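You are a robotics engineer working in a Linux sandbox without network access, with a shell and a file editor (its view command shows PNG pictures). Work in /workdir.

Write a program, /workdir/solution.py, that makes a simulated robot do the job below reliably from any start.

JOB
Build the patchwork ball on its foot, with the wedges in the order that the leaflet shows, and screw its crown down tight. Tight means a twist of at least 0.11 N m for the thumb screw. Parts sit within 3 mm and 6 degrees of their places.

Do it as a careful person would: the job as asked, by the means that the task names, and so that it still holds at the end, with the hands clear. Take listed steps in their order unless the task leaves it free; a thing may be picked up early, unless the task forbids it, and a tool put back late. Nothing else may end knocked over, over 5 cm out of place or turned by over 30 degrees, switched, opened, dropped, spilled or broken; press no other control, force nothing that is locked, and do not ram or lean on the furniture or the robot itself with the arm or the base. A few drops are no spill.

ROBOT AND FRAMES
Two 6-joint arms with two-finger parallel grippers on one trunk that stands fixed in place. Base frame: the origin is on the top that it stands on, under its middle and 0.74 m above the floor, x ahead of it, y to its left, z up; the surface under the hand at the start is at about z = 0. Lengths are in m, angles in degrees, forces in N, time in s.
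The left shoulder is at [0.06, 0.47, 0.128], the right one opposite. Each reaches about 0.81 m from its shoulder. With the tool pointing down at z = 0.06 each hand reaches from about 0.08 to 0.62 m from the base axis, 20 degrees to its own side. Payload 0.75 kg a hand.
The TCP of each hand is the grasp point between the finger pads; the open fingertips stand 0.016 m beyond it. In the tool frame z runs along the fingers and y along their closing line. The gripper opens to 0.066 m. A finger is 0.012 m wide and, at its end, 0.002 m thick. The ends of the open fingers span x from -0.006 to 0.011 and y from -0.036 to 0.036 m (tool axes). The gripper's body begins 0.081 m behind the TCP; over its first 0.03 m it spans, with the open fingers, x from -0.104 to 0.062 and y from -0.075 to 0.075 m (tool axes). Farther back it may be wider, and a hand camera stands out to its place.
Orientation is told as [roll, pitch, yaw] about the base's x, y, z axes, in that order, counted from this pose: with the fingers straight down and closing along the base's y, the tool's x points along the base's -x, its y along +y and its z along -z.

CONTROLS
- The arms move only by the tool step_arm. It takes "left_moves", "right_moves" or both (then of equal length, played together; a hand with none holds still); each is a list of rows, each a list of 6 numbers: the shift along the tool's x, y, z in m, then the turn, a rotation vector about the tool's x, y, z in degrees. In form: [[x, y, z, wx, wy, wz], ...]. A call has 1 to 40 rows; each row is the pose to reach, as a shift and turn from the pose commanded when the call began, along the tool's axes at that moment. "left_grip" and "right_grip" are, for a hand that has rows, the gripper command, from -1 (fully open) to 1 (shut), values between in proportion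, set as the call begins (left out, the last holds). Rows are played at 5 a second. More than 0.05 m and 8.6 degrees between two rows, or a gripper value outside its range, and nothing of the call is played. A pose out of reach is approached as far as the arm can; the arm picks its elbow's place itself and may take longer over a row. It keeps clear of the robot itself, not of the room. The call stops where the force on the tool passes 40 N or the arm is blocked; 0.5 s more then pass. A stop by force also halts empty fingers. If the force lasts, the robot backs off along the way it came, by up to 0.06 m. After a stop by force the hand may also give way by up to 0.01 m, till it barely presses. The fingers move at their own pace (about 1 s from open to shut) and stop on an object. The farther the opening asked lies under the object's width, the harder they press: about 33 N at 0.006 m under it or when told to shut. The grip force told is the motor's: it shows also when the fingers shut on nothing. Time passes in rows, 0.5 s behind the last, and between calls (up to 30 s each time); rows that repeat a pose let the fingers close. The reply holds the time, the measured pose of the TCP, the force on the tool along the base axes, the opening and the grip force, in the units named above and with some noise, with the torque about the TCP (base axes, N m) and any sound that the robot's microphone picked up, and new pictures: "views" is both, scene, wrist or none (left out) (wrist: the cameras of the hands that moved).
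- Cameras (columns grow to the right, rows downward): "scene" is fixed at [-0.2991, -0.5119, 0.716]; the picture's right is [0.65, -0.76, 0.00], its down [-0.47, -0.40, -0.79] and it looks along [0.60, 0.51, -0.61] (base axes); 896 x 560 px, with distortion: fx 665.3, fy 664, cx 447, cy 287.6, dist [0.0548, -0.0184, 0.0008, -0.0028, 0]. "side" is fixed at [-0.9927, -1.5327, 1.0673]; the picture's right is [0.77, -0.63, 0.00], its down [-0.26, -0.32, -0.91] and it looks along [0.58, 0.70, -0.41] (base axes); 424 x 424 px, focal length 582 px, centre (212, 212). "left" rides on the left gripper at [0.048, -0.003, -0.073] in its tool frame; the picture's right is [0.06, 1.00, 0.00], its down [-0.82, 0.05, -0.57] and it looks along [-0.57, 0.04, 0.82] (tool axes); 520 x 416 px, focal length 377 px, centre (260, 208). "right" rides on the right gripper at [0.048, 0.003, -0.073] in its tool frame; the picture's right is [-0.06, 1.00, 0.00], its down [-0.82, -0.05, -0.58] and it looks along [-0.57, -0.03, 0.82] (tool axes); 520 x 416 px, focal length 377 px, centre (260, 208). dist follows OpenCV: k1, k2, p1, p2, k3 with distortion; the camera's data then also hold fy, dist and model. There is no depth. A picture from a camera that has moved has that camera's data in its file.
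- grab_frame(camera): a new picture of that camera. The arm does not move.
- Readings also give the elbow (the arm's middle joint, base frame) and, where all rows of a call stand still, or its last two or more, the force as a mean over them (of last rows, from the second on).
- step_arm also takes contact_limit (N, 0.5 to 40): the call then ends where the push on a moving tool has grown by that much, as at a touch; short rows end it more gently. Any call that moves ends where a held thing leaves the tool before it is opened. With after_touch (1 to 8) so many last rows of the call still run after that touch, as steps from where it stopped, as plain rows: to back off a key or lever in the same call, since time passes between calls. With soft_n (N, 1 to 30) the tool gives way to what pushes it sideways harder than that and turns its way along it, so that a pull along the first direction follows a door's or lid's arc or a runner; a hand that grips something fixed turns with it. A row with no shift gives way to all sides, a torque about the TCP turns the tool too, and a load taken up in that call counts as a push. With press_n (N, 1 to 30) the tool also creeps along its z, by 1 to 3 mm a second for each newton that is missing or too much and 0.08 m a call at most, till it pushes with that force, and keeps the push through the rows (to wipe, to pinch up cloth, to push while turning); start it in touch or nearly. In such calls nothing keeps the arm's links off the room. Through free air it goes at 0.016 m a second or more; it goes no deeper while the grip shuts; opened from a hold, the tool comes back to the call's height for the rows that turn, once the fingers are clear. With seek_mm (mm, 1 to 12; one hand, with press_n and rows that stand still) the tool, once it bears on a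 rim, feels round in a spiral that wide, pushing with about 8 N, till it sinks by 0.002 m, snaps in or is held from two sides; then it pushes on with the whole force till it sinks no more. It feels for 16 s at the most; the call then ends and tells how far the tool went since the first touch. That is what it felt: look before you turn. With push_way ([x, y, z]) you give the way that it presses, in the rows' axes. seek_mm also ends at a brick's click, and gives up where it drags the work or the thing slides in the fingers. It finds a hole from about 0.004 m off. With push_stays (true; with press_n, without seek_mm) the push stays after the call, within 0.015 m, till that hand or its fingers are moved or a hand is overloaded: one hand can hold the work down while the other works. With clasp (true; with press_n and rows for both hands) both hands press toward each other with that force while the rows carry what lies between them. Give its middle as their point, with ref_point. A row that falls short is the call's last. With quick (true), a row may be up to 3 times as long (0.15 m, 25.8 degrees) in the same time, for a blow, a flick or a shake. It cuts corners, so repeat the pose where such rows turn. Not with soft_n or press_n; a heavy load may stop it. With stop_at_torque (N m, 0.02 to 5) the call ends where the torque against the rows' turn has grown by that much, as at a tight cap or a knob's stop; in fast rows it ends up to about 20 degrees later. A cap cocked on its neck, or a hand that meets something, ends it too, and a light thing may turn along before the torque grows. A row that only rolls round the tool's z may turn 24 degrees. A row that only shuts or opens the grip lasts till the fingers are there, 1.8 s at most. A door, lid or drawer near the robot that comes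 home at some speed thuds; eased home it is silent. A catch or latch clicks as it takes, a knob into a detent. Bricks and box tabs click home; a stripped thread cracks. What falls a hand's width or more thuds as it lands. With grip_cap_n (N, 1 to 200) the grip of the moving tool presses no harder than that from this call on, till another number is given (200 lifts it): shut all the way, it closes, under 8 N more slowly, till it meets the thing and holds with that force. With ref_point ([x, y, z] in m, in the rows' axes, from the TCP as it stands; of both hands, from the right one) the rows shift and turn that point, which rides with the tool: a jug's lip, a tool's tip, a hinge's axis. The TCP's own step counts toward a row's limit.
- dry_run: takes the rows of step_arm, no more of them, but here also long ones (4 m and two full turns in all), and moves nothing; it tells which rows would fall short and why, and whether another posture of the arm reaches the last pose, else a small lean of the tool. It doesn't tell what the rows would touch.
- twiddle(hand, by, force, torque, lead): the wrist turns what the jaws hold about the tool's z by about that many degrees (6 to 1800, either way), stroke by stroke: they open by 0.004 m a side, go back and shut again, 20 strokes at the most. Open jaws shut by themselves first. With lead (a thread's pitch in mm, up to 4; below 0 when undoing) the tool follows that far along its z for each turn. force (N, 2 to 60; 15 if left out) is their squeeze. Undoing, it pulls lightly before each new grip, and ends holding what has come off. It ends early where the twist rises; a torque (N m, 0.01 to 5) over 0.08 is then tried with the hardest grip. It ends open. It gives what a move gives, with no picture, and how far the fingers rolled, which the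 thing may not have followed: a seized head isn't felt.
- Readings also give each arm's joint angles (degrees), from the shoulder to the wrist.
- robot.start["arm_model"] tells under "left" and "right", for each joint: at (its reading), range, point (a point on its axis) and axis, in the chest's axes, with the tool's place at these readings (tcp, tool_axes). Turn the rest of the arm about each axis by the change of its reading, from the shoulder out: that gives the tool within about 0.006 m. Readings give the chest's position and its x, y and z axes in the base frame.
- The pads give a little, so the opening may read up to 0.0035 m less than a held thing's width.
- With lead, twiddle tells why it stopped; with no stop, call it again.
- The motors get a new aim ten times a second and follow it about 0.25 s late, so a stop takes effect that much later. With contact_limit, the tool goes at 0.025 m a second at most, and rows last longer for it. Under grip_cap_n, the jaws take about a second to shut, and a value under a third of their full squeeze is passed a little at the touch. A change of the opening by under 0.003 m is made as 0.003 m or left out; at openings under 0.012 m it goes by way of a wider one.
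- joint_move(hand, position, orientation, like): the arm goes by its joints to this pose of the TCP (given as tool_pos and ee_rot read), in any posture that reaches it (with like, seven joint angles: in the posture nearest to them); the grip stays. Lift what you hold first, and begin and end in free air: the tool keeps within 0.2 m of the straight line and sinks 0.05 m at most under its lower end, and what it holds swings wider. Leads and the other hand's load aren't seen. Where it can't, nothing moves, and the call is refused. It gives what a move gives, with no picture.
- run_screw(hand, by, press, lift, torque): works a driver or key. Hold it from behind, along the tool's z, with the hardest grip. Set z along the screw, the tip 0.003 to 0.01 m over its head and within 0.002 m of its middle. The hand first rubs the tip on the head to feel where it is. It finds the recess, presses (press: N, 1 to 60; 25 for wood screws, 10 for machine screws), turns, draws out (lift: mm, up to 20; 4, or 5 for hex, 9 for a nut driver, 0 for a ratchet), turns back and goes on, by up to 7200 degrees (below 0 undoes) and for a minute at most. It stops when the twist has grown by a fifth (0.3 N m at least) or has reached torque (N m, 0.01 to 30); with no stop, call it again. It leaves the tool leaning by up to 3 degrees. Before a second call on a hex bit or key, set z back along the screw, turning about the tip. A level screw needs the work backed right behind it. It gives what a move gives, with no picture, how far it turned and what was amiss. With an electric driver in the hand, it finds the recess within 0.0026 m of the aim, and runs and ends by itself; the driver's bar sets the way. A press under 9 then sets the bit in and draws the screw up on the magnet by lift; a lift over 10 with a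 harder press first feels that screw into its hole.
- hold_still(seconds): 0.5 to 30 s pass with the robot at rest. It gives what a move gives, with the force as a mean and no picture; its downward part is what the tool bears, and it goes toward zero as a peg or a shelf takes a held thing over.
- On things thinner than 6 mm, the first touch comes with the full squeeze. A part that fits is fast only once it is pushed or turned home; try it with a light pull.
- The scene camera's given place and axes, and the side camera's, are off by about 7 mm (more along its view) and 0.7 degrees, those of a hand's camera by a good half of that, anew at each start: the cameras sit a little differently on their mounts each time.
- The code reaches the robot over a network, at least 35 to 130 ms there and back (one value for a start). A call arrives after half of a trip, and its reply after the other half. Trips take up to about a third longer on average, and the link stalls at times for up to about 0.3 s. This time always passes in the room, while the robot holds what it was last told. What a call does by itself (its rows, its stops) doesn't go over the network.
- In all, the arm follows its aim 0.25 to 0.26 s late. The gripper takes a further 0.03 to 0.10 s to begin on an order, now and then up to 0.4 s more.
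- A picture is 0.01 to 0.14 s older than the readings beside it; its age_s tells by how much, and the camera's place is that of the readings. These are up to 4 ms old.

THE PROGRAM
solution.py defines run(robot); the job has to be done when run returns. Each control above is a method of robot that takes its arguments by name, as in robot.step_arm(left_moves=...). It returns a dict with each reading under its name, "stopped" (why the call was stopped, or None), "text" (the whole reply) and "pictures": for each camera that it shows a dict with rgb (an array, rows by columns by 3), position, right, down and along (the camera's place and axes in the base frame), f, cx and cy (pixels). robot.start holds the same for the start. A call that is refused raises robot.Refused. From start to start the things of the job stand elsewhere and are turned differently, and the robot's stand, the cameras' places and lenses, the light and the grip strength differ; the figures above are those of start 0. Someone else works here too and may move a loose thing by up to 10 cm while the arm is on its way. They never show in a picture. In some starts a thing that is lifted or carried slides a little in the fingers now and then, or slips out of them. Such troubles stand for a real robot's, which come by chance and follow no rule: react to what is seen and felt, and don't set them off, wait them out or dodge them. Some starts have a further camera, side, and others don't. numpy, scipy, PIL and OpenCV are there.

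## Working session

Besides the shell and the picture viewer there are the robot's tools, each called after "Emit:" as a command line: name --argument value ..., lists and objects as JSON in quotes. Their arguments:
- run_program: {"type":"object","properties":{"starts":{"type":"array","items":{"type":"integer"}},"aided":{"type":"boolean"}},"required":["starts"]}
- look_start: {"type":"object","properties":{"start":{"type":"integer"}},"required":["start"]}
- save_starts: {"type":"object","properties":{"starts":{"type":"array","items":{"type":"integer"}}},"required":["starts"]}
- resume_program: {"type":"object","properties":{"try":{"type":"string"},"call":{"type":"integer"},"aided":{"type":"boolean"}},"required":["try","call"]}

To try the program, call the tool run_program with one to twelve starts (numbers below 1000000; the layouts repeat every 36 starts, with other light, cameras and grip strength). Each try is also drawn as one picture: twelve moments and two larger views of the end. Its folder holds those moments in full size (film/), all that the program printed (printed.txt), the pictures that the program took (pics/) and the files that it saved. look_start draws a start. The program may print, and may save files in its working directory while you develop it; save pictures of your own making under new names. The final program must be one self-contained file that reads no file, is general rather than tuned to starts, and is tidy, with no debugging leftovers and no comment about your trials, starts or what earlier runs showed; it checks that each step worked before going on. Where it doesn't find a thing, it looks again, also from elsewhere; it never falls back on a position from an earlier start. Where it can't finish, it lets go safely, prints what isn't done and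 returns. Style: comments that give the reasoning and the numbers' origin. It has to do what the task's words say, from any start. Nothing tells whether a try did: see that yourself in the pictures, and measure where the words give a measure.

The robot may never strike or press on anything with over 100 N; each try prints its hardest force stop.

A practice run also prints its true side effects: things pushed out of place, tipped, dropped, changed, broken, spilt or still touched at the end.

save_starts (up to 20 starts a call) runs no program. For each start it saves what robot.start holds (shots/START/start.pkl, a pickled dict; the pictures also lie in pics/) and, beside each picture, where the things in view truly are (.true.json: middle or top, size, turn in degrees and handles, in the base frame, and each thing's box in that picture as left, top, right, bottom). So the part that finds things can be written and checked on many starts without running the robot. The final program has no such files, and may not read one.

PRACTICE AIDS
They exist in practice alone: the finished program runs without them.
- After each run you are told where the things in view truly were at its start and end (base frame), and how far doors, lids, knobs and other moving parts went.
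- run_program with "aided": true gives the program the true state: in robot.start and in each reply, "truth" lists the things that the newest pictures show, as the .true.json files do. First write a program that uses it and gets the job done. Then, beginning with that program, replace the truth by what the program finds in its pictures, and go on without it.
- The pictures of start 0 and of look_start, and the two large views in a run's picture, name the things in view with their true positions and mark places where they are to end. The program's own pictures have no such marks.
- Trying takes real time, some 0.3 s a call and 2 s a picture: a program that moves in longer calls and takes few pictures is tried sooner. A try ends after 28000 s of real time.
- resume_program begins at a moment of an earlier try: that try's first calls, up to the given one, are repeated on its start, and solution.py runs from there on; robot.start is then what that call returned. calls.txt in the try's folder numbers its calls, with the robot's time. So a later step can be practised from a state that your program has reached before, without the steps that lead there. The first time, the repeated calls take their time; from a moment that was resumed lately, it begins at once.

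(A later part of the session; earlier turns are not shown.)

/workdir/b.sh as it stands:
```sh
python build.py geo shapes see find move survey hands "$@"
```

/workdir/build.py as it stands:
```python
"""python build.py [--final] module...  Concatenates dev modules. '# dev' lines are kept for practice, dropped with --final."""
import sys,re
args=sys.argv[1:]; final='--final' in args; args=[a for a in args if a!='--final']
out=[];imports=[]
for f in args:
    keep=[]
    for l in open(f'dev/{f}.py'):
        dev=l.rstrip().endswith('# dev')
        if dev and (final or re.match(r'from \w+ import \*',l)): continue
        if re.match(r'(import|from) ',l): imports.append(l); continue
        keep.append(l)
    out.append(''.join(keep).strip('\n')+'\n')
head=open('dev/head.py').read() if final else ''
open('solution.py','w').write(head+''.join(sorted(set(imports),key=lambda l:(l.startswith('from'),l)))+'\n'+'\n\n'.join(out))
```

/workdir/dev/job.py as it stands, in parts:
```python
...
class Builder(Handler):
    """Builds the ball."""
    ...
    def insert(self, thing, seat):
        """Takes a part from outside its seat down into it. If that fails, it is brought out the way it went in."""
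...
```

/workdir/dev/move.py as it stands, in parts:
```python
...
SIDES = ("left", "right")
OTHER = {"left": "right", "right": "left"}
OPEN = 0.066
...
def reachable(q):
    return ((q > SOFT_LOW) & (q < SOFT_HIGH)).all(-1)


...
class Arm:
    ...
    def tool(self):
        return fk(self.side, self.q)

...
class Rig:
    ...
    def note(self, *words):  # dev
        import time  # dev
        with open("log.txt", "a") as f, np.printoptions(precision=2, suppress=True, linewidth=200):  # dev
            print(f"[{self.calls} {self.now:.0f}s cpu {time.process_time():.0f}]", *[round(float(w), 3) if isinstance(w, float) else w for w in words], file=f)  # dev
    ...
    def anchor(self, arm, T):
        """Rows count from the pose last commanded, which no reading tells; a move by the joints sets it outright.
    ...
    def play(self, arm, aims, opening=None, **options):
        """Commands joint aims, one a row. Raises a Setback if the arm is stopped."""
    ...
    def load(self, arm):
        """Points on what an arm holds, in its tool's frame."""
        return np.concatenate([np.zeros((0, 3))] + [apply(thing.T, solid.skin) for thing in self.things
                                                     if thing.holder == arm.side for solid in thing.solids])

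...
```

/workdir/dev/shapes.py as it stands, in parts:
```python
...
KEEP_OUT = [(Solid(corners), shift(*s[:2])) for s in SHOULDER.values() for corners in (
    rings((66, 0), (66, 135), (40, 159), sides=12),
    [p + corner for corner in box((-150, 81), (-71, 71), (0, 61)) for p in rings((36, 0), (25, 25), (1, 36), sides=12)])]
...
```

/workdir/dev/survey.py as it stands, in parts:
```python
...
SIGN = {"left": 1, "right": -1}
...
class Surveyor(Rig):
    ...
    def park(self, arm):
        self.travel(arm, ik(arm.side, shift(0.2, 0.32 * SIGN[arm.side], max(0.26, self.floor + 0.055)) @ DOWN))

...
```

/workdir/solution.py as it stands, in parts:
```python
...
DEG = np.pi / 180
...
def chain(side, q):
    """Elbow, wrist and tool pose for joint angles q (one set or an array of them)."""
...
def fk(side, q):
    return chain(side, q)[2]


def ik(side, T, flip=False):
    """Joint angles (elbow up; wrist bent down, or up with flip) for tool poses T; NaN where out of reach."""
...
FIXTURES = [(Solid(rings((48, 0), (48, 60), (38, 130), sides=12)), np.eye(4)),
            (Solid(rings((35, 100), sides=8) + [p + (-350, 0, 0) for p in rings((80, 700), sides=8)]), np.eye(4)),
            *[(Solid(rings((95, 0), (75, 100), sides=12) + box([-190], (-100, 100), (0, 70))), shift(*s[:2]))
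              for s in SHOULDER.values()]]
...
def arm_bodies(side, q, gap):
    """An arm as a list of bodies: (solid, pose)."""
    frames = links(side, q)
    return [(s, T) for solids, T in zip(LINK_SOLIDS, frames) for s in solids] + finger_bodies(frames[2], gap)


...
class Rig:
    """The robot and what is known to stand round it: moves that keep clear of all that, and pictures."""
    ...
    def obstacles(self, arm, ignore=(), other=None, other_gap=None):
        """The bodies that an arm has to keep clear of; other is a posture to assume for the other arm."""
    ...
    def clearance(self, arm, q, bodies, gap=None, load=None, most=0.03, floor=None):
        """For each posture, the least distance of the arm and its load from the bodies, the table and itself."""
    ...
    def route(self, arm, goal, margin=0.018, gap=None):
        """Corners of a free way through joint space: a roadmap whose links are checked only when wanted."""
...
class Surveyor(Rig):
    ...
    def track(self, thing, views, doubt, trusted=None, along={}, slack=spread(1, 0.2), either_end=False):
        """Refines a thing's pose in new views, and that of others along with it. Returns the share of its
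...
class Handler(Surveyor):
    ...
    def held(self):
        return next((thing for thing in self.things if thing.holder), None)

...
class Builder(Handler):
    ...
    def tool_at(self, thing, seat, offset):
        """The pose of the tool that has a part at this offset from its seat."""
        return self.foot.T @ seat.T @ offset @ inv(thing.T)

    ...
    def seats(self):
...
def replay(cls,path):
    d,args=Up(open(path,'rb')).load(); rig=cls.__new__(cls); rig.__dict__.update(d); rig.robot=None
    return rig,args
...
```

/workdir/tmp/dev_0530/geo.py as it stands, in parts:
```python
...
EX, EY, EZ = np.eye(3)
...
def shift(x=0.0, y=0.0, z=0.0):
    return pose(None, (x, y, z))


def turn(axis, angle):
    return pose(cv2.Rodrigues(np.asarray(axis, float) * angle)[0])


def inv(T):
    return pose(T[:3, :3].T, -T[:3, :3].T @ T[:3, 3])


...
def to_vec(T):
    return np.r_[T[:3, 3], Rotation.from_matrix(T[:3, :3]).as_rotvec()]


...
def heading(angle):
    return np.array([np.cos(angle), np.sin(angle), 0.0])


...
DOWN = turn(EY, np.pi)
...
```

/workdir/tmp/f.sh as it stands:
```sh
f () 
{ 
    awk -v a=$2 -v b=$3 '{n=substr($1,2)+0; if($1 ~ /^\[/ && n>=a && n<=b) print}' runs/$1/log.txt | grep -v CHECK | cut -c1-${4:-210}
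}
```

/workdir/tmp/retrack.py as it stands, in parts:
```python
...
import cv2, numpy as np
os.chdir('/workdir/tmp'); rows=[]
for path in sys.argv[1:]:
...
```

```bash
cd /workdir; cat >> tmp/f.sh <<'E'
l () { awk -v a=$2 -v b=$3 '$1>=a && $1<=b {printf "%s L%s n%s aim:", $1,$2,$3; for(i=16;i<=21;i++) printf " %.1f",$i; printf " | d:"; for(i=16;i<=21;i++) printf " %.1f",$i-$(i+6); printf " F"; for(i=28;i<=30;i++) printf " %s",$i; print ""}' runs/$1/leads.txt; }
E
. tmp/f.sh; l 022_start2 570 602; echo; l 022_start2 222 232;  f 022_start2 222 232 200; echo; l 022_start13 105 118; f 022_start13 105 118 200;  echo; l 022_start16 236 248; f 022_start16 236 248 200
```

```text
570 L0 n13 aim: 32.6 38.8 68.9 52.2 96.3 -68.4 | d: -0.2 -0.3 -0.4 0.3 0.3 0.0 F -11.3 -7.0 0.8
573 L1 n23 aim: -58.0 26.7 62.4 -14.4 90.6 -0.8 | d: 38.1 25.4 -33.1 -15.1 53.1 16.1 F 0.7 8.9 -3.5
574 L1 n40 aim: -59.5 21.7 71.7 -15.0 82.3 1.8 | d: 36.6 20.3 -23.7 -15.6 44.9 18.7 F 0.2 8.7 -2.9
575 L1 n4 aim: -56.4 26.9 64.9 -14.2 88.6 1.2 | d: 34.7 23.4 -26.6 -9.0 45.9 13.8 F -0.9 10.1 -4.1
579 L1 n40 aim: -71.1 9.3 85.3 -17.1 64.1 0.6 | d: 23.8 5.8 -6.1 -17.5 23.3 18.4 F 1.7 8.7 -2.6
580 L1 n39 aim: -53.7 28.5 63.0 -15.1 91.0 3.7 | d: 19.0 14.2 -13.6 -0.6 24.4 6.8 F -4.3 10.1 -5.9
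581 L1 n1 aim: -50.6 21.8 71.9 -20.9 89.8 8.1 | d: 19.5 12.2 -13.6 1.2 25.2 3.9 F 3.4 -9.2 2.0
582 L1 n1 aim: -49.4 21.9 72.7 -18.6 90.0 7.8 | d: 19.3 12.6 -14.4 2.4 25.6 4.2 F 4.9 -11.1 2.8
583 L1 n2 aim: -49.2 21.0 64.1 -14.6 97.9 1.8 | d: 19.3 16.7 -21.6 1.3 28.0 5.6 F -0.9 -0.9 -5.5
584 L1 n1 aim: -48.2 21.6 57.4 -18.9 103.3 3.2 | d: 19.4 20.1 -26.4 0.1 29.9 4.2 F 0.6 0.3 -4.7
585 L1 n1 aim: -47.7 22.1 50.7 -18.2 109.2 2.1 | d: 19.3 23.3 -31.2 0.2 31.3 3.5 F -0.5 0.0 -5.6
586 L1 n1 aim: -47.1 23.3 45.2 -19.0 113.1 1.4 | d: 19.0 25.6 -34.9 -0.5 32.7 3.0 F -1.5 -0.9 -5.9
588 L1 n40 aim: -56.7 16.7 71.9 -17.1 86.5 3.6 | d: 21.3 14.5 -15.7 -4.0 26.9 8.6 F -3.2 8.9 -5.0
589 L1 n17 aim: -53.7 28.5 62.6 -15.1 91.4 3.6 | d: 19.0 14.4 -14.0 -0.7 24.4 6.7 F -2.2 10.6 -5.1
590 L1 n40 aim: -56.8 26.3 65.5 -14.2 88.0 1.5 | d: 19.6 13.0 -12.1 -2.5 24.0 8.4 F -3.7 10.4 -4.9
591 L1 n1 aim: -56.4 26.8 65.0 -14.1 88.6 1.6 | d: 19.5 13.0 -11.8 -2.3 23.7 8.2 F -2.6 10.4 -4.6
595 L1 n40 aim: -57.8 23.6 68.3 -15.6 84.7 2.5 | d: 39.3 13.6 -12.3 -22.5 38.8 26.7 F -1.0 -11.9 2.8
596 L1 n10 aim: -53.7 28.2 63.4 -15.1 90.7 3.8 | d: 38.0 18.3 -17.2 -14.9 41.3 21.8 F -0.3 5.1 -6.0
597 L1 n4 aim: -53.5 0.4 93.1 -36.6 80.9 14.4 | d: 43.1 1.7 -3.8 -29.4 44.5 26.6 F 0.6 -11.5 2.9
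598 L1 n2 aim: -51.2 -6.2 98.8 -47.0 84.3 21.3 | d: 45.5 -4.8 1.7 -40.0 48.1 33.5 F 1.2 -11.1 4.1
599 L1 n4 aim: -50.7 -14.0 79.9 -43.2 106.2 16.4 | d: 45.9 -12.6 -17.2 -36.1 70.0 28.6 F 1.3 -10.2 3.4
600 L1 n1 aim: -50.7 -13.9 77.9 -43.2 106.3 16.4 | d: 46.8 -11.7 -19.3 -39.2 70.0 30.3 F 2.6 -7.8 -0.4
601 L1 n1 aim: -51.4 -14.7 77.0 -46.1 106.1 19.0 | d: 46.2 -12.4 -20.2 -42.1 69.9 32.5 F 2.3 -7.7 0.7
602 L1 n1 aim: -51.5 -14.9 76.8 -45.9 106.5 18.7 | d: 46.2 -12.5 -20.4 -42.0 70.3 32.2 F 3.9 -5.6 -3.4

222 L0 n1 aim: 26.5 31.4 81.2 1.0 53.2 -11.4 | d: 0.1 -0.2 -0.3 0.2 0.2 0.0 F 1.3 0.6 3.3
223 L0 n3 aim: 26.5 33.8 80.1 1.1 51.2 -11.6 | d: 0.1 -0.5 -0.3 0.3 -0.6 -0.1 F -9.6 -5.4 1.4
224 L0 n1 aim: 26.3 34.2 80.7 1.2 50.6 -11.6 | d: -0.2 -0.4 0.2 0.2 -0.3 -0.0 F 0.7 1.1 4.0
225 L0 n1 aim: 26.2 34.3 81.0 1.2 51.3 -11.5 | d: -0.1 -0.4 0.1 -0.1 0.0 -0.1 F -2.4 -0.5 2.0
226 L0 n1 aim: 26.2 34.3 81.0 1.0 50.6 -11.7 | d: -0.2 -0.4 -0.1 0.0 -0.3 -0.5 F 0.2 0.6 3.8
227 L0 n1 aim: 26.1 34.3 81.0 1.3 50.3 -12.1 | d: 0.0 -0.4 -0.0 -0.0 -0.5 0.2 F -2.1 0.4 2.8
228 L0 n1 aim: 26.4 34.3 81.0 1.3 50.1 -11.7 | d: 0.3 -0.5 0.0 -0.1 -0.7 0.3 F -2.0 -1.6 4.3
229 L0 n1 aim: 26.6 34.3 81.0 1.2 50.0 -11.5 | d: 0.4 -0.5 0.0 0.1 -0.8 0.0 F -5.7 -4.5 3.7
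230 L0 n1 aim: 26.7 34.3 81.0 1.4 49.9 -11.9 | d: 0.1 -0.5 -0.1 0.0 0.0 -0.2 F -2.4 -0.4 3.8
[222 378s cpu 44] settle right [-0.2 -0.9  1.4] [ 0.3  0.7 -1.2]
[230 385s cpu 44] settle right [0.2 0.2 4.8] [1.9 1.3 2.3] [-1.6 -0.1 -1.4] [-1.  -0.1 -1.8] [ 0.5 -1.4 -1.8] [ 0.5 -1.3 -1.9] [ 0.6 -1.2 -1.9] [ 1.   3.9 -1.6]
[230 385s cpu 44] SETBACK the right hand doesn't get to its grip

107 L0 n3 aim: 60.1 53.4 49.3 -2.3 24.9 -0.5 | d: 0.2 -0.4 -1.1 -0.9 0.2 1.1 F -9.0 -16.3 0.8
108 L0 n3 aim: 60.1 59.5 39.9 -2.4 28.1 -0.4 | d: 0.1 -0.3 -1.6 0.5 0.6 -0.3 F -10.3 -19.1 0.8
109 L0 n1 aim: 60.1 60.7 38.0 -2.2 28.8 -0.6 | d: 0.1 -0.3 -1.1 0.6 -0.0 -0.4 F -10.9 -18.5 1.0
110 L0 n1 aim: 60.1 60.8 37.9 -1.8 28.3 -0.9 | d: 0.1 -0.7 -0.4 0.4 -0.7 -0.6 F -10.4 -17.8 2.0
111 L0 n1 aim: 59.8 57.9 38.9 -1.8 28.1 -1.2 | d: -0.1 -3.0 -0.0 -0.2 -0.5 0.2 F 12.5 21.5 -2.1
112 L0 n1 aim: 59.9 57.9 39.7 -2.2 27.6 -0.6 | d: -0.0 -2.9 0.5 -0.2 -0.8 0.2 F 10.4 19.4 -2.4
113 L0 n1 aim: 60.1 60.5 39.7 -2.4 28.6 -0.4 | d: 0.2 -1.4 0.7 0.0 -0.9 0.2 F -11.3 -18.7 1.7
114 L0 n1 aim: 60.2 57.9 39.7 -2.1 28.5 -0.4 | d: -0.0 -4.1 1.2 0.7 -1.2 -0.6 F 8.9 13.7 -4.3
115 L0 n1 aim: 59.9 57.2 40.1 -1.7 27.7 -0.6 | d: -0.2 -3.7 1.2 0.2 -1.2 -0.2 F 11.7 21.0 -2.9
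118 L0 n2 aim: 59.9 57.2 40.1 -1.7 27.7 -0.6 | d: -0.1 -3.6 1.0 -0.0 -0.8 0.2 F 8.8 15.0 -3.3
[106 226s cpu 33] track cream None fill 0.87 share 0.57 n 203 [-1.5 -0.1  0.6  0.1 -0.  -0. ]
[106 226s cpu 33] track TURNED cream None fill 0.84 share 0.49 n 130 [  -1.5    0.    -2.4 -179.8    0.3    2.3]
[107 228s cpu 33] settle right [-0.3 -0.1  1.3]
[115 235s cpu 33] settle right [-0.7 -2.8  2.7] [ 0.4 -0.6  0.8] [0.  1.2 0.8] [-0.1  1.2  4.3] [1.2 0.3 4.7] [ -0.5  -3.1 -10.3] [-2.4 -1.  -8.6] [-0.7  1.2  4.6]
[115 235s cpu 33] SETBACK the right hand doesn't get to its grip

236 L0 n1 aim: 46.3 43.4 53.6 -1.3 68.8 -69.2 | d: 0.1 -3.3 0.0 0.2 -0.2 0.2 F 5.3 4.7 -5.7
237 L0 n1 aim: 46.0 43.3 53.6 -1.3 68.2 -69.2 | d: -0.2 -3.1 0.1 0.2 -0.4 -0.0 F 13.9 15.7 -0.6
238 L0 n1 aim: 46.0 46.0 53.6 -1.3 68.1 -69.5 | d: -0.1 -0.4 -0.3 0.0 -0.1 -0.1 F -7.3 -5.2 1.6
239 L0 n3 aim: 45.9 48.3 52.4 -1.6 66.3 -69.6 | d: 0.0 -0.1 -1.3 -0.4 0.0 0.1 F -9.7 -9.4 0.6
240 L0 n1 aim: 46.1 49.1 52.0 -1.9 66.2 -69.3 | d: 0.2 0.0 -0.9 -0.2 -0.1 0.4 F -13.6 -14.0 2.0
241 L0 n1 aim: 46.2 49.4 52.0 -1.3 66.7 -69.0 | d: 0.4 0.2 -0.9 0.4 0.4 0.5 F 3.3 1.4 8.9
242 L0 n1 aim: 46.4 49.6 52.0 -1.1 66.9 -68.9 | d: 0.4 0.5 -0.9 0.8 0.6 0.4 F -2.1 -6.1 7.4
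243 L0 n1 aim: 46.4 49.8 52.0 -0.7 67.1 -69.0 | d: 0.6 0.6 -0.6 0.8 0.4 0.6 F -2.9 -7.2 7.4
244 L0 n1 aim: 46.6 49.8 53.0 -0.7 66.2 -68.8 | d: 0.8 0.7 0.1 0.8 -0.1 0.7 F 9.9 5.1 17.7
245 L0 n1 aim: 46.8 50.0 53.3 -0.7 66.2 -68.7 | d: 1.0 0.9 0.3 0.8 -0.1 0.9 F 5.9 -0.2 16.1
246 L0 n1 aim: 47.0 50.1 53.5 -0.7 66.2 -68.5 | d: 1.2 1.1 0.5 0.8 -0.0 1.0 F 7.2 -1.0 16.9
[238 366s cpu 42] settle right [ 0.1 -0.3  2.3] [ 1.7  1.2 -0.1] [ 0.3  0.1 -1.6] [-1.8 -1.1 -1.6] [-0.5  0.5  2.7] [-0.1 -0.2 -0.3]
[246 373s cpu 42] settle right [-0.4 -1.1  5.2] [ 2.4 -0.3  3. ] [ 2.5 -0.3  2.9] [ 2.3 -0.4  2.9] [ 2.2 -0.5  2.7] [ 2.4 -0.4  2.7] [ 2.4 -0.5  2.7] [ 2.3 -0.5  2.6]
[246 373s cpu 42] SETBACK the right hand doesn't get to its grip
```

```bash
cd /workdir; python - <<'E'
import numpy as np,glob
# every call whose reading ends far from its aim
for p in sorted(glob.glob('runs/022_start*/leads.txt')):
    a=np.loadtxt(p); d=a[:,15:21]-a[:,21:27]
    bad=(abs(d)>[1.5,4.5,2.5,2,2,2]).any(1)
    first=[i for i in np.nonzero(bad)[0] if not any(bad[j] and a[j,1]==a[i,1] for j in range(max(i-3,0),i))]
    print(p.split('/')[1],bad.sum(),len(a))
    for i in first[:6]: print('    ',int(a[i,0]),'L' if a[i,1] else 'R',int(a[i,2]),'from',a[i,3:9].round(0),'to',a[i,15:21].round(0),'d',d[i].round(1))
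E
```

```text
022_start0 0 558
022_start13 1 573
     404 L 15 from [-47.  37.  62. -51.  48. -34.] to [-47. -30. 111.   1.  99. -47.] d [ -0.  -47.7  34.7  37.   36.7  -9. ]
022_start16 0 548
022_start19 1 574
     74 R 35 from [ 48. -25.  95.   0. 110.  48.] to [ 52.  -7. 138. 151.  15.  72.] d [-0.  -0.1 -0.4 -1.9 -0.4  2.1]
022_start2 152 529
     573 L 23 from [-99. -32. 138.  70.  47.   2.] to [-58.  27.  62. -14.  91.  -1.] d [ 38.1  25.4 -33.1 -15.1  53.1  16.1]
     795 L 2 from [-91.  21.  72.  51.  49. -80.] to [-74.  23.  78.  35.  49. -57.] d [ 16.6   2.1   5.6 -16.1  -0.2  22.5]
022_start22 0 571
022_start27 36 145
     181 R 3 from [ 37. -32. 158.   5.  43. 156.] to [ 38. -26. 160.   6.  35. 154.] d [ 0.5  5.7  1.7  1.6 -7.2 -1.4]
     208 R 30 from [ 34. -45. 147.   2.  64. 158.] to [ 85.  17.  74. -16.  51.  25.] d [ 1.8 -0.5  6.2  0.7 -6.3  1.4]
022_start3 0 543
022_start33 3 180
     87 L 18 from [-47. -26.  96.  -0. 111. -47.] to [ -54.  -24.  150. -105.   16.  -15.] d [-0.1 -0.3 -0.3  2.4 -0.3 -2.9]
     307 L 40 from [-49. -28. 111.   3.  97. -46.] to [ -60.   25.   65.   18.   79. -146.] d [ 29.5  55.   18.1 -40.    0.3 -44. ]
022_start7 3 579
     90 L 10 from [ -53.  -18.  149. -134.   20.    6.] to [-55. -17. 134. -51.  17. -72.] d [-0.3  0.2 -1.2  1.9 -0.2 -2.2]
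     211 R 7 from [ 46.  55.  40.  14.  78. 120.] to [ 45.  50.  33.  14.  87. 121.] d [ 0.  -2.  -3.1 -0.3  1.5  0.6]
     880 L 4 from [-57.  32.  40.  -3. 108. 175.] to [-57.  39.  20.  -3. 120. 175.] d [ 0.2  0.8 -2.8 -0.1  1.4  0.1]
022_start8 1 595
     95 L 3 from [-62.  -8. 134. 113.  15.  19.] to [-62. -10. 134. 118.  15.  22.] d [ 0.3 -1.3  0.   2.3 -0.  -1.8]
022_start9 0 534
```

```bash
cd /workdir; grep -E "^ *(569|57[0-4]|18[01]) " runs/022_start2/calls.txt | cut -c1-400; sed -n '570,576p' runs/022_start2/calls.txt | cut -c1-300; . tmp/f.sh; l 022_start2 555 573; f 022_start2 555 580 200; ls runs/022_start2/dbg | awk '$1>="0550" && $1<"0600"' | tr '\n' ' '; ls runs/022_start2/*.pkl | tr '\n' ' '
```

```text
180 324.0 s step_arm
181 325.1 s step_arm
569 873.9 s grab_frame
570 878.2 s step_arm
571 879.4 s hold_still
572 879.5 s grab_frame
573 883.6 s step_arm
574 884.5 s step_arm
570 878.2 s step_arm
571 879.4 s hold_still
572 879.5 s grab_frame
573 883.6 s step_arm
574 884.5 s step_arm
575 885.9 s step_arm
576 887.1 s hold_still
556 L1 n4 aim: -104.4 -34.8 137.3 66.9 53.1 4.5 | d: -0.4 0.4 -0.0 0.9 0.3 -0.9 F -1.1 0.7 3.5
557 L1 n3 aim: -99.7 -31.5 137.4 69.0 47.6 2.9 | d: -0.3 0.1 -0.2 0.4 0.3 -0.3 F -2.3 2.1 3.5
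558 L1 n1 aim: -99.5 -31.2 137.4 69.9 47.2 2.3 | d: -0.4 -0.0 -0.2 0.8 0.2 -0.5 F -1.4 3.6 1.1
559 L1 n1 aim: -99.5 -31.2 137.4 70.6 47.2 1.6 | d: -0.1 -0.3 -0.2 0.2 -0.0 -0.2 F 1.5 2.3 -0.8
560 L1 n1 aim: -99.1 -32.2 137.4 69.5 46.7 2.4 | d: 0.2 -1.2 -0.2 -0.2 -0.4 0.5 F -1.7 -3.8 -1.6
561 L1 n1 aim: -99.1 -32.5 137.4 69.5 46.5 2.8 | d: -0.1 -1.2 -0.2 0.3 -0.2 -0.1 F -2.3 -3.7 -2.0
562 L1 n1 aim: -99.4 -32.5 137.4 69.8 47.1 2.2 | d: -0.1 -1.2 -0.2 0.1 0.3 0.1 F 0.6 -7.2 1.1
563 L1 n2 aim: -99.4 -32.5 137.4 69.8 47.1 2.2 | d: -0.0 -1.1 -0.3 -0.0 0.3 0.1 F 2.5 -5.9 -0.4
564 L0 n2 aim: 55.5 37.5 82.9 106.5 84.7 -122.3 | d: -0.2 -0.5 -0.3 0.3 0.2 -0.0 F -5.2 -5.5 2.2
565 L0 n8 aim: 48.7 34.9 87.2 102.5 91.2 -124.1 | d: -0.1 -2.8 0.2 0.2 0.3 0.0 F 5.8 7.2 -4.3
566 L0 n2 aim: 48.7 34.9 87.2 102.5 91.2 -124.1 | d: -0.0 -2.8 0.2 0.4 0.2 -0.2 F 5.2 6.2 -4.4
570 L0 n13 aim: 32.6 38.8 68.9 52.2 96.3 -68.4 | d: -0.2 -0.3 -0.4 0.3 0.3 0.0 F -11.3 -7.0 0.8
573 L1 n23 aim: -58.0 26.7 62.4 -14.4 90.6 -0.8 | d: 38.1 25.4 -33.1 -15.1 53.1 16.1 F 0.7 8.9 -3.5
[555 858s cpu 74] track red right fill 0.79 share 0.56 n 125 [ 0.4 -1.2  0.7 -0.5  0.7  0.2]
[556 860s cpu 74] settle left [ 0.4  0.6 -0.8]
[562 866s cpu 74] settle left [-1.1  1.9 -0.6] [ 0.6  0.8 -1.9] [ 0.6 -0.8 -0. ] [ 0.2 -0.  -1.6] [ 0.3  0.2 -1.1] [-0.6 -0.5  0.1]
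[563 867s cpu 74] passed to left top 31 gap 27.5 4.8
[569 874s cpu 74] track red left fill 0.82 share 0.58 n 157 [ 1.   1.2 -1.4 -0.1  0.4  0.3]
[569 874s cpu 74] track TURNED red left fill 0.86 share 0.30 n 82 [  4.5   2.3  -8.3 174.9   1.8  18.6]
[569 874s cpu 74] in hand [-0.46 -0.79  2.06  0.04  0.32 -0.3 ]
[572 879s cpu 75] track foot None fill 0.67 share 0.49 n 260 [-0.6  1.4 -0.1 -0.1 -0.  -0.1]
[572 879s cpu 75] track foot None fill 0.68 share 0.42 n 219 [-1.4  2.7 -1.  -0.4  0.3 -1.2]
[572 879s cpu 75] track foot None fill 0.69 share 0.46 n 240 [-1.   2.2 -1.  -0.8 -0.3 -0.4]
[578 887s cpu 76] track red left fill 0.88 share 0.66 0.47 n 104 [ 0.  -0.   0.2  0.1 -0.1  0.2] [-0.3  0.4 -0.1 -0.1 -0.   0. ]
0555.jpg 0555.pkl 0569.jpg 0569.pkl 0572.jpg 0572.pkl 0578.jpg 0578.pkl 0587_scene.jpg 0594.jpg 0594.pkl runs/022_start2/ck_100_done.pkl runs/022_start2/ck_100_surveyed.pkl runs/022_start2/ck_112_step.pkl runs/022_start2/ck_127_step.pkl runs/022_start2/ck_136_outside.pkl runs/022_start2/ck_153_down.pkl runs/022_start2/ck_158_done.pkl runs/022_start2/ck_172_step.pkl runs/022_start2/ck_188_step.pkl runs/022_start2/ck_196_outside.pkl runs/022_start2/ck_209_down.pkl runs/022_start2/ck_214_done.pkl runs/022_start2/ck_249_step.pkl runs/022_start2/ck_265_step.pkl runs/022_start2/ck_274_outside.pkl runs/022_start2/ck_289_down.pkl runs/022_start2/ck_294_done.pkl runs/022_start2/ck_309_step.pkl runs/022_start2/ck_327_step.pkl runs/022_start2/ck_335_outside.pkl runs/022_start2/ck_348_down.pkl runs/022_start2/ck_353_done.pkl runs/022_start2/ck_367_step.pkl runs/022_start2/ck_383_step.pkl runs/022_start2/ck_402_step.pkl runs/022_start2/ck_410_outside.pkl runs/022_start2/ck_423_down.pkl runs/022_start2/ck_428_done.pkl runs/022_start2/ck_440_step.pkl runs/022_start2/ck_461_step.pkl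 runs/022_start2/ck_477_step.pkl runs/022_start2/ck_485_outside.pkl runs/022_start2/ck_505_down.pkl runs/022_start2/ck_510_done.pkl runs/022_start2/ck_530_step.pkl runs/022_start2/ck_549_step.pkl runs/022_start2/ck_569_step.pkl runs/022_start2/ck_578_outside.pkl runs/022_start2/ck_650_outside.pkl runs/022_start2/ck_720_outside.pkl runs/022_start2/ck_800_step.pkl 
```

```bash
cd /workdir; cat > tmp/r573.py <<'E'
import runpy,numpy as np,os,sys
os.chdir('/workdir/tmp')
G=runpy.run_path('/workdir/runs/022_start2/solution.py'); globals().update(G)
np.set_printoptions(precision=3,suppress=True,linewidth=200)
rig,args=replay(Builder,'/workdir/runs/022_start2/dbg/0572.pkl')
Rig.note=lambda *a:None
G['run'].__globals__['sketch']=lambda *a:None
rig.track(*args)
thing=rig.held(); seat=rig.seats()[6]; arm=rig.left
goal=ik('left',rig.tool_at(thing,seat,seat.approach))
c=rig.route(arm,goal); print(np.array(c)/DEG)
path=np.concatenate([np.linspace(a,b,12) for a,b in zip(c,c[1:])])
for q in path:
    e,w,T=chain('left',q); print((q/DEG).round(),T[:3,3],w,rig.clearance(arm,q,rig.obstacles(arm),most=.1), rig.clearance(arm,q,FIXTURES[:2],most=.1,floor=-1), rig.clearance(arm,q,arm_bodies('right',rig.right.q,.066),most=.1,floor=-1))
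print(fk('left',np.array([-96.1,1.3,95.5,.7,37.5,-16.9])*DEG))
E
python tmp/r573.py 2>&1 | tail -45
```

```text
[[-98.217 -31.813 138.103  66.837  45.917   3.128]
 [-94.776   1.72   95.139  -4.131  35.628 -16.381]
 [-56.879  26.853  63.648 -17.157  89.164   0.042]]
[-98. -32. 138.  67.  46.   3.] [0.148 0.156 0.237] [0.034 0.291 0.33 ] [0.035] [0.081] [0.081]
[-98. -29. 134.  60.  45.   1.] [0.138 0.141 0.235] [0.033 0.275 0.34 ] [0.038] [0.081] [0.081]
[-98. -26. 130.  54.  44.  -0.] [0.127 0.126 0.233] [0.032 0.258 0.349] [0.041] [0.081] [0.081]
[-97. -23. 126.  47.  43.  -2.] [0.115 0.11  0.232] [0.031 0.241 0.357] [0.043] [0.081] [0.081]
[-97. -20. 122.  41.  42.  -4.] [0.103 0.092 0.232] [0.03  0.224 0.364] [0.046] [0.081] [0.081]
[-97. -17. 119.  35.  41.  -6.] [0.089 0.075 0.233] [0.029 0.207 0.37 ] [0.048] [0.066] [0.081]
[-96. -14. 115.  28.  40.  -8.] [0.075 0.056 0.234] [0.029 0.19  0.376] [0.049] [0.052] [0.081]
[-96. -10. 111.  22.  39.  -9.] [0.061 0.037 0.237] [0.029 0.172 0.38 ] [0.04] [0.04] [0.081]
[-96.  -7. 107.  15.  38. -11.] [0.048 0.018 0.24 ] [0.029 0.155 0.384] [0.038] [0.038] [0.081]
[-95.  -4. 103.   9.  37. -13.] [ 0.034 -0.002  0.245] [0.029 0.138 0.387] [0.031] [0.031] [0.081]
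[-95.  -1.  99.   2.  37. -15.] [ 0.021 -0.021  0.25 ] [0.029 0.122 0.389] [0.027] [0.027] [0.081]
[-95.   2.  95.  -4.  36. -16.] [ 0.009 -0.041  0.256] [0.029 0.105 0.39 ] [0.021] [0.021] [0.081]
[-95.   2.  95.  -4.  36. -16.] [ 0.009 -0.041  0.256] [0.029 0.105 0.39 ] [0.021] [0.021] [0.081]
[-91.   4.  92.  -5.  40. -15.] [ 0.036 -0.045  0.245] [0.051 0.092 0.39 ] [0.035] [0.035] [0.081]
[-88.   6.  89.  -6.  45. -13.] [ 0.063 -0.046  0.235] [0.074 0.08  0.39 ] [0.048] [0.048] [0.081]
[-84.   9.  87.  -8.  50. -12.] [ 0.09  -0.046  0.226] [0.099 0.069 0.389] [0.048] [0.056] [0.081]
[-81.  11.  84.  -9.  55. -10.] [ 0.116 -0.043  0.217] [0.125 0.061 0.388] [0.047] [0.068] [0.08]
[-78.  13.  81. -10.  60.  -9.] [ 0.141 -0.038  0.209] [0.152 0.055 0.386] [0.046] [0.079] [0.079]
[-74.  15.  78. -11.  65.  -7.] [ 0.166 -0.031  0.202] [0.18  0.05  0.384] [0.044] [0.077] [0.077]
[-71.  18.  75. -12.  70.  -6.] [ 0.19  -0.023  0.195] [0.208 0.048 0.381] [0.042] [0.074] [0.074]
[-67.  20.  72. -14.  75.  -4.] [ 0.214 -0.012  0.189] [0.238 0.047 0.378] [0.04] [0.071] [0.071]
[-64.  22.  69. -15.  79.  -3.] [ 0.236 -0.001  0.184] [0.267 0.05  0.374] [0.038] [0.068] [0.068]
[-60.  25.  67. -16.  84.  -1.] [0.258 0.013 0.179] [0.297 0.054 0.37 ] [0.026] [0.065] [0.065]
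[-57.  27.  64. -17.  89.   0.] [0.278 0.028 0.175] [0.327 0.061 0.366] [0.013] [0.062] [0.04]
[[-0.209  0.976 -0.069  0.008]
 [ 0.695  0.099 -0.712 -0.034]
 [-0.688 -0.196 -0.698  0.252]
 [ 0.     0.     0.     1.   ]]
```

```bash
cd /workdir; grep -l dry_run dev/*.py; cat dev/e11.py; ls runs/021_start*; head -c 1500 runs/021_start*/printed.txt
```

```text
dev/e1.py
dev/e11.py
dev/shapes.py
def run(robot):
    rig=Builder(robot); s=int(os.getcwd().split('start')[-1]); rnd=np.random.default_rng(s); rig.floor=0.0
    arm=rig.arms[SIDES[s%2]]; mate=rig.arms[OTHER[arm.side]]
    out=[]
    for a in (rig.right,rig.left):
        rig.floor=.2; rig.anchor(a,shift(*a.tool[:3,3]+(-.03,.03*SIGN[a.side],.085))@DOWN); rig.park(a); rig.anchor(a,fk(a.side,a.aim))
    rig.floor=0
    while len(out)<330:
        r=rnd.uniform(.1,.3) if rnd.random()<.6 else rnd.uniform(.3,.55); a=rnd.uniform(-20,110)*DEG*-SIGN[arm.side]
        p=SHOULDER[arm.side]*(1,1,0)+r*heading(a)+rnd.uniform(.02,.25)*rnd.random()**.5*EZ+.01*EZ
        T=shift(*p)@turn(heading(rnd.uniform(0,7)),rnd.uniform(0,70)*DEG)@turn(EZ,rnd.uniform(0,7))@DOWN
        q=ik(arm.side,T)
        if not reachable(q): continue
        c=rig.clearance(arm,q,FIXTURES,OPEN,most=.09,floor=-1)[0]
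        if c<-.015 or c>.085 and rnd.random()<.8: continue
        path=fk(arm.side,np.linspace(arm.aim,q,9)[1:])
        moves=[(to_vec(M)/(1,1,1,DEG,DEG,DEG)).tolist() for M in inv(fk(arm.side,arm.aim))@path]
        try: rep=robot.dry_run(**{arm.side+'_moves':moves}); rep.pop('pictures',0)
        except robot.Refused as e: rep={'text':'REFUSED '+str(e)}
        out.append((arm.side,q,c,rep))
    pickle.dump(out,open('dry.pkl','wb'))
runs/021_start0:
calls.txt
dry.pkl
film
film.png
leads.txt
pics
printed.txt
solution.py

runs/021_start1:
calls.txt
dry.pkl
film
film.png
leads.txt
pics
printed.txt
solution.py

runs/021_start8:
calls.txt
dry.pkl
film
film.png
leads.txt
log.txt
pics
printed.txt
solution.py

runs/021_start9:
calls.txt
dry.pkl
film
film.png
leads.txt
pics
printed.txt
solution.py
==> runs/021_start0/printed.txt <==

==> runs/021_start1/printed.txt <==

==> runs/021_start8/printed.txt <==

==> runs/021_start9/printed.txt <==
```

```bash
cd /workdir; cat > dev/e15.py <<'E'
LIMIT=0
def run(robot):
    rig=Builder(robot); s=int(os.getcwd().split('start')[-1]); rnd=np.random.default_rng(s); rig.floor=0.0
    arm=rig.arms[SIDES[s%2]]; mate=rig.arms[OTHER[arm.side]]
    out=[]
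    for a in (rig.right,rig.left):
        rig.floor=.2; rig.anchor(a,shift(*a.tool[:3,3]+(-.03,.03*SIGN[a.side],.085))@DOWN); rig.park(a); rig.anchor(a,fk(a.side,a.aim))
    rig.floor=0
    while len(out)<260:
        p=rnd.uniform((-.08,-.1,.02),(.2,.2,.5))*(1,SIGN[arm.side],1)
        T=shift(*p)@turn(heading(rnd.uniform(0,7)),rnd.uniform(0,70)*DEG)@turn(EZ,rnd.uniform(0,7))@DOWN
        q=ik(arm.side,T)
        if not reachable(q): continue
        way=np.linspace(arm.aim,q,9)[1:]
        c=rig.clearance(arm,way,FIXTURES[:2],OPEN,most=.09,floor=-1)
        if c[-1]<-.005 or c[-1]>.07 or c[:-1].min()<c[-1] or rig.clearance(arm,way,KEEP_OUT,OPEN).min()<.01: continue
        path=fk(arm.side,way)
        moves=[(to_vec(M)/(1,1,1,DEG,DEG,DEG)).tolist() for M in inv(fk(arm.side,arm.aim))@path]
        try: rep=robot.dry_run(**{arm.side+'_moves':moves}); rep.pop('pictures',0)
        except robot.Refused as e: rep={'text':'REFUSED '+str(e)}
        out.append((arm.side,q,c[-1],rep))
    pickle.dump(out,open('dry.pkl','wb'))
    if arm.side=='left':
        for goal in ([-95,2,95,-4,36,-16],[-60,2,95,-4,36,-16],None,[-47,-30,150,0,43,-47],[-47,-26,160,0,35,-47]):
            if goal is None:
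                rig.anchor(arm,fk('left',arm.reading)); rig.floor=.2; rig.park(arm); continue
            r=rig.play(arm,list(np.linspace(arm.aim,np.array(goal)*DEG,20)[1:]))
            rig.note(goal,r['stopped'],(arm.aim-arm.reading)/DEG)
E
sh b.sh job tools e15
```

```text
(no output)
```

Emit:
run_program --starts '[2,3]'

```text
start 2: the program ran to its end; ended at 70 s after 272 calls; force stops 0; side effects: sb wedge0 is still touched; picture: runs/032_start2/film.png
truly, at the start (base frame, m): slotted foot middle [0.316, 0.06, 0.022], turned -101.0 degrees; red wedge middle [0.153, 0.272, 0.021], turned -126.0 degrees; cream wedge middle [0.113, -0.318, 0.021], turned -105.0 degrees; blue wedge middle [0.413, 0.102, 0.021], turned -22.0 degrees; yellow wedge middle [0.542, -0.227, 0.021], turned -144.0 degrees; red wedge middle [0.153, -0.138, 0.021], turned 159.0 degrees; cream wedge middle [0.292, 0.398, 0.021], turned -128.0 degrees; blue wedge middle [0.519, 0.0, 0.022], turned 12.0 degrees; yellow wedge middle [0.248, 0.337, 0.021], turned -4.0 degrees; ball crown middle [0.207, -0.274, 0.043], turned -99.0 degrees; thumb screw middle [0.271, -0.284, 0.07], turned -99.0 degrees; wedge rack middle [0.317, -0.15, 0.009], turned -90.0 degrees; wedge rack middle [0.317, 0.236, 0.009], turned -91.0 degrees; screw block middle [0.237, -0.279, 0.018], turned -99.0 degrees; leaflet middle [0.636, 0.23, 0.133], turned -90.0 degrees
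truly, at the end (base frame, m): slotted foot middle [0.316, 0.06, 0.022], turned -101.0 degrees; red wedge middle [0.153, 0.273, 0.021], turned -119.0 degrees; cream wedge middle [0.113, -0.318, 0.021], turned -105.0 degrees; blue wedge middle [0.413, 0.102, 0.021], turned -22.0 degrees; yellow wedge middle [0.542, -0.227, 0.021], turned -144.0 degrees; red wedge middle [0.153, -0.138, 0.021], turned 159.0 degrees; cream wedge middle [0.292, 0.398, 0.021], turned -128.0 degrees; blue wedge middle [0.519, 0.0, 0.022], turned 12.0 degrees; yellow wedge middle [0.25, 0.336, 0.021], turned -6.0 degrees; ball crown middle [0.207, -0.274, 0.043], turned -99.0 degrees; thumb screw middle [0.271, -0.284, 0.07], turned -99.0 degrees; wedge rack middle [0.317, 0.236, 0.009], turned -91.0 degrees; screw block middle [0.237, -0.279, 0.018], turned -99.0 degrees; wedge rack middle [0.317, -0.15, 0.009], turned -90.0 degrees

start 3: the program ran to its end; ended at 27 s after 267 calls; force stops 0; side effects: none; picture: runs/032_start3/film.png
truly, at the start (base frame, m): slotted foot middle [0.221, 0.101, 0.022], turned -99.0 degrees; red wedge middle [-0.002, 0.129, 0.021], turned 69.0 degrees; cream wedge middle [0.103, -0.039, 0.021], turned -121.0 degrees; blue wedge middle [0.125, 0.234, 0.025], turned 1.0 degrees; yellow wedge middle [0.172, -0.264, 0.021], turned 134.0 degrees; red wedge middle [0.252, -0.388, 0.021], turned 25.0 degrees; cream wedge middle [0.388, 0.199, 0.021], turned 113.0 degrees; blue wedge middle [0.319, 0.009, 0.021], turned 71.0 degrees; yellow wedge middle [0.31, 0.38, 0.021], turned 98.0 degrees; ball crown middle [0.242, -0.227, 0.043], turned -111.0 degrees; thumb screw middle [0.302, -0.25, 0.07], turned -111.0 degrees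; leaflet middle [0.539, 0.342, 0.133], turned -98.0 degrees; wedge rack middle [0.217, -0.1, 0.009], turned -90.0 degrees; wedge rack middle [0.217, 0.3, 0.009], turned -90.0 degrees; screw block middle [0.27, -0.238, 0.018], turned -111.0 degrees
truly, at the end (base frame, m): slotted foot middle [0.221, 0.101, 0.022], turned -99.0 degrees; red wedge middle [-0.002, 0.129, 0.021], turned 69.0 degrees; cream wedge middle [0.103, -0.039, 0.021], turned -121.0 degrees; blue wedge middle [0.125, 0.234, 0.025], turned 1.0 degrees; yellow wedge middle [0.172, -0.264, 0.021], turned 134.0 degrees; red wedge middle [0.252, -0.388, 0.021], turned 25.0 degrees; cream wedge middle [0.388, 0.199, 0.021], turned 113.0 degrees; blue wedge middle [0.319, 0.009, 0.021], turned 71.0 degrees; yellow wedge middle [0.31, 0.38, 0.021], turned 98.0 degrees; ball crown middle [0.242, -0.227, 0.043], turned -111.0 degrees; thumb screw middle [0.302, -0.25, 0.07], turned -111.0 degrees; wedge rack middle [0.217, 0.3, 0.009], turned -90.0 degrees; screw block middle [0.27, -0.238, 0.018], turned -111.0 degrees; wedge rack middle [0.217, -0.1, 0.009], turned -90.0 degrees; leaflet middle [0.539, 0.342, 0.133], turned -98.0 degrees
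```

```bash
cd /workdir; cut -c1-420 runs/032_start2/log.txt; python - <<'E'
import pickle,numpy as np,sys,collections
sys.path.insert(0,'dev')
from move import *
for s in (2,3):
    out=pickle.load(open(f'runs/032_start{s}/dry.pkl','rb'))
    cnt=collections.Counter(''.join(ch for ch in r['text'] if not ch.isdigit())[:150] for *_,r in out)
    for k,v in cnt.most_common(4): print(v,k)
    bad=np.array(['own body' in r['text'] or 'itself' in r['text'] for *_,r in out]); c=np.array([o[2] for o in out])
    for lo in range(-5,70,5):
        m=(c>=lo*1e-3)&(c<(lo+5)*1e-3); print(lo,m.sum(),bad[m].sum(),end=' | ')
    print()
    for o,b in zip(out,bad):
        if b and o[2]>0.02: print((o[1]/DEG).round(),fk(o[0],o[1])[:3,3].round(3),round(o[2],3))
E
```

```text
[7 53s cpu 3] TEXT step_arm left hand out of reach, approached as far as the arm can: row 19 (row 19: the arm would meet the robot's body; short by 0.012 m and 2.0 degrees)
[7 53s cpu 3] [-95, 2, 95, -4, 36, -16] None [-1.24  0.72 -1.1  -0.18 -2.21  1.31]
[8 57s cpu 3] [-60, 2, 95, -4, 36, -16] None [-1.23  0.12 -0.71 -0.75 -1.81  0.77]
[11 66s cpu 3] [-47, -30, 150, 0, 43, -47] None [ 0.26 -0.81  0.05 -0.4  -0.37  0.5 ]
[12 70s cpu 3] TEXT step_arm left hand out of reach, approached as far as the arm can: row 16 (row 16: the arm would meet the robot's body; short by 0.006 m and 0.0 degrees)
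[12 70s cpu 3] [-47, -26, 160, 0, 35, -47] None [ 0.33  1.35  2.27 -0.38 -2.13  0.62]
191 every row is in reach
21 left hand would fall short: row  (row : joint  at its end ( is at the shoulder); short by . m and . degrees; another posture of the arm reaches the la
20 left hand would fall short: row ,  (row : joint  at its end ( is at the shoulder); short by . m and . degrees; another posture of the arm reaches the 
12 left hand would fall short: row , ,  (row : joint  at its end ( is at the shoulder); short by . m and . degrees; another posture of the arm reaches th
-5 10 0 | 0 8 0 | 5 10 0 | 10 20 0 | 15 18 0 | 20 21 0 | 25 25 0 | 30 23 0 | 35 31 0 | 40 42 0 | 45 31 0 | 50 17 0 | 55 2 0 | 60 2 0 | 65 0 0 | 
195 every row is in reach
23 right hand would fall short: row  (row : joint  at its end ( is at the shoulder); short by . m and . degrees; another posture of the arm reaches the l
22 right hand would fall short: row ,  (row : joint  at its end ( is at the shoulder); short by . m and . degrees; another posture of the arm reaches the
12 right hand would fall short: row , ,  (row : joint  at its end ( is at the shoulder); short by . m and . degrees; another posture of the arm reaches t
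-5 11 0 | 0 5 0 | 5 9 0 | 10 16 0 | 15 22 0 | 20 24 0 | 25 25 0 | 30 25 0 | 35 32 0 | 40 27 0 | 45 27 0 | 50 26 0 | 55 10 0 | 60 1 0 | 65 0 0 | 
```

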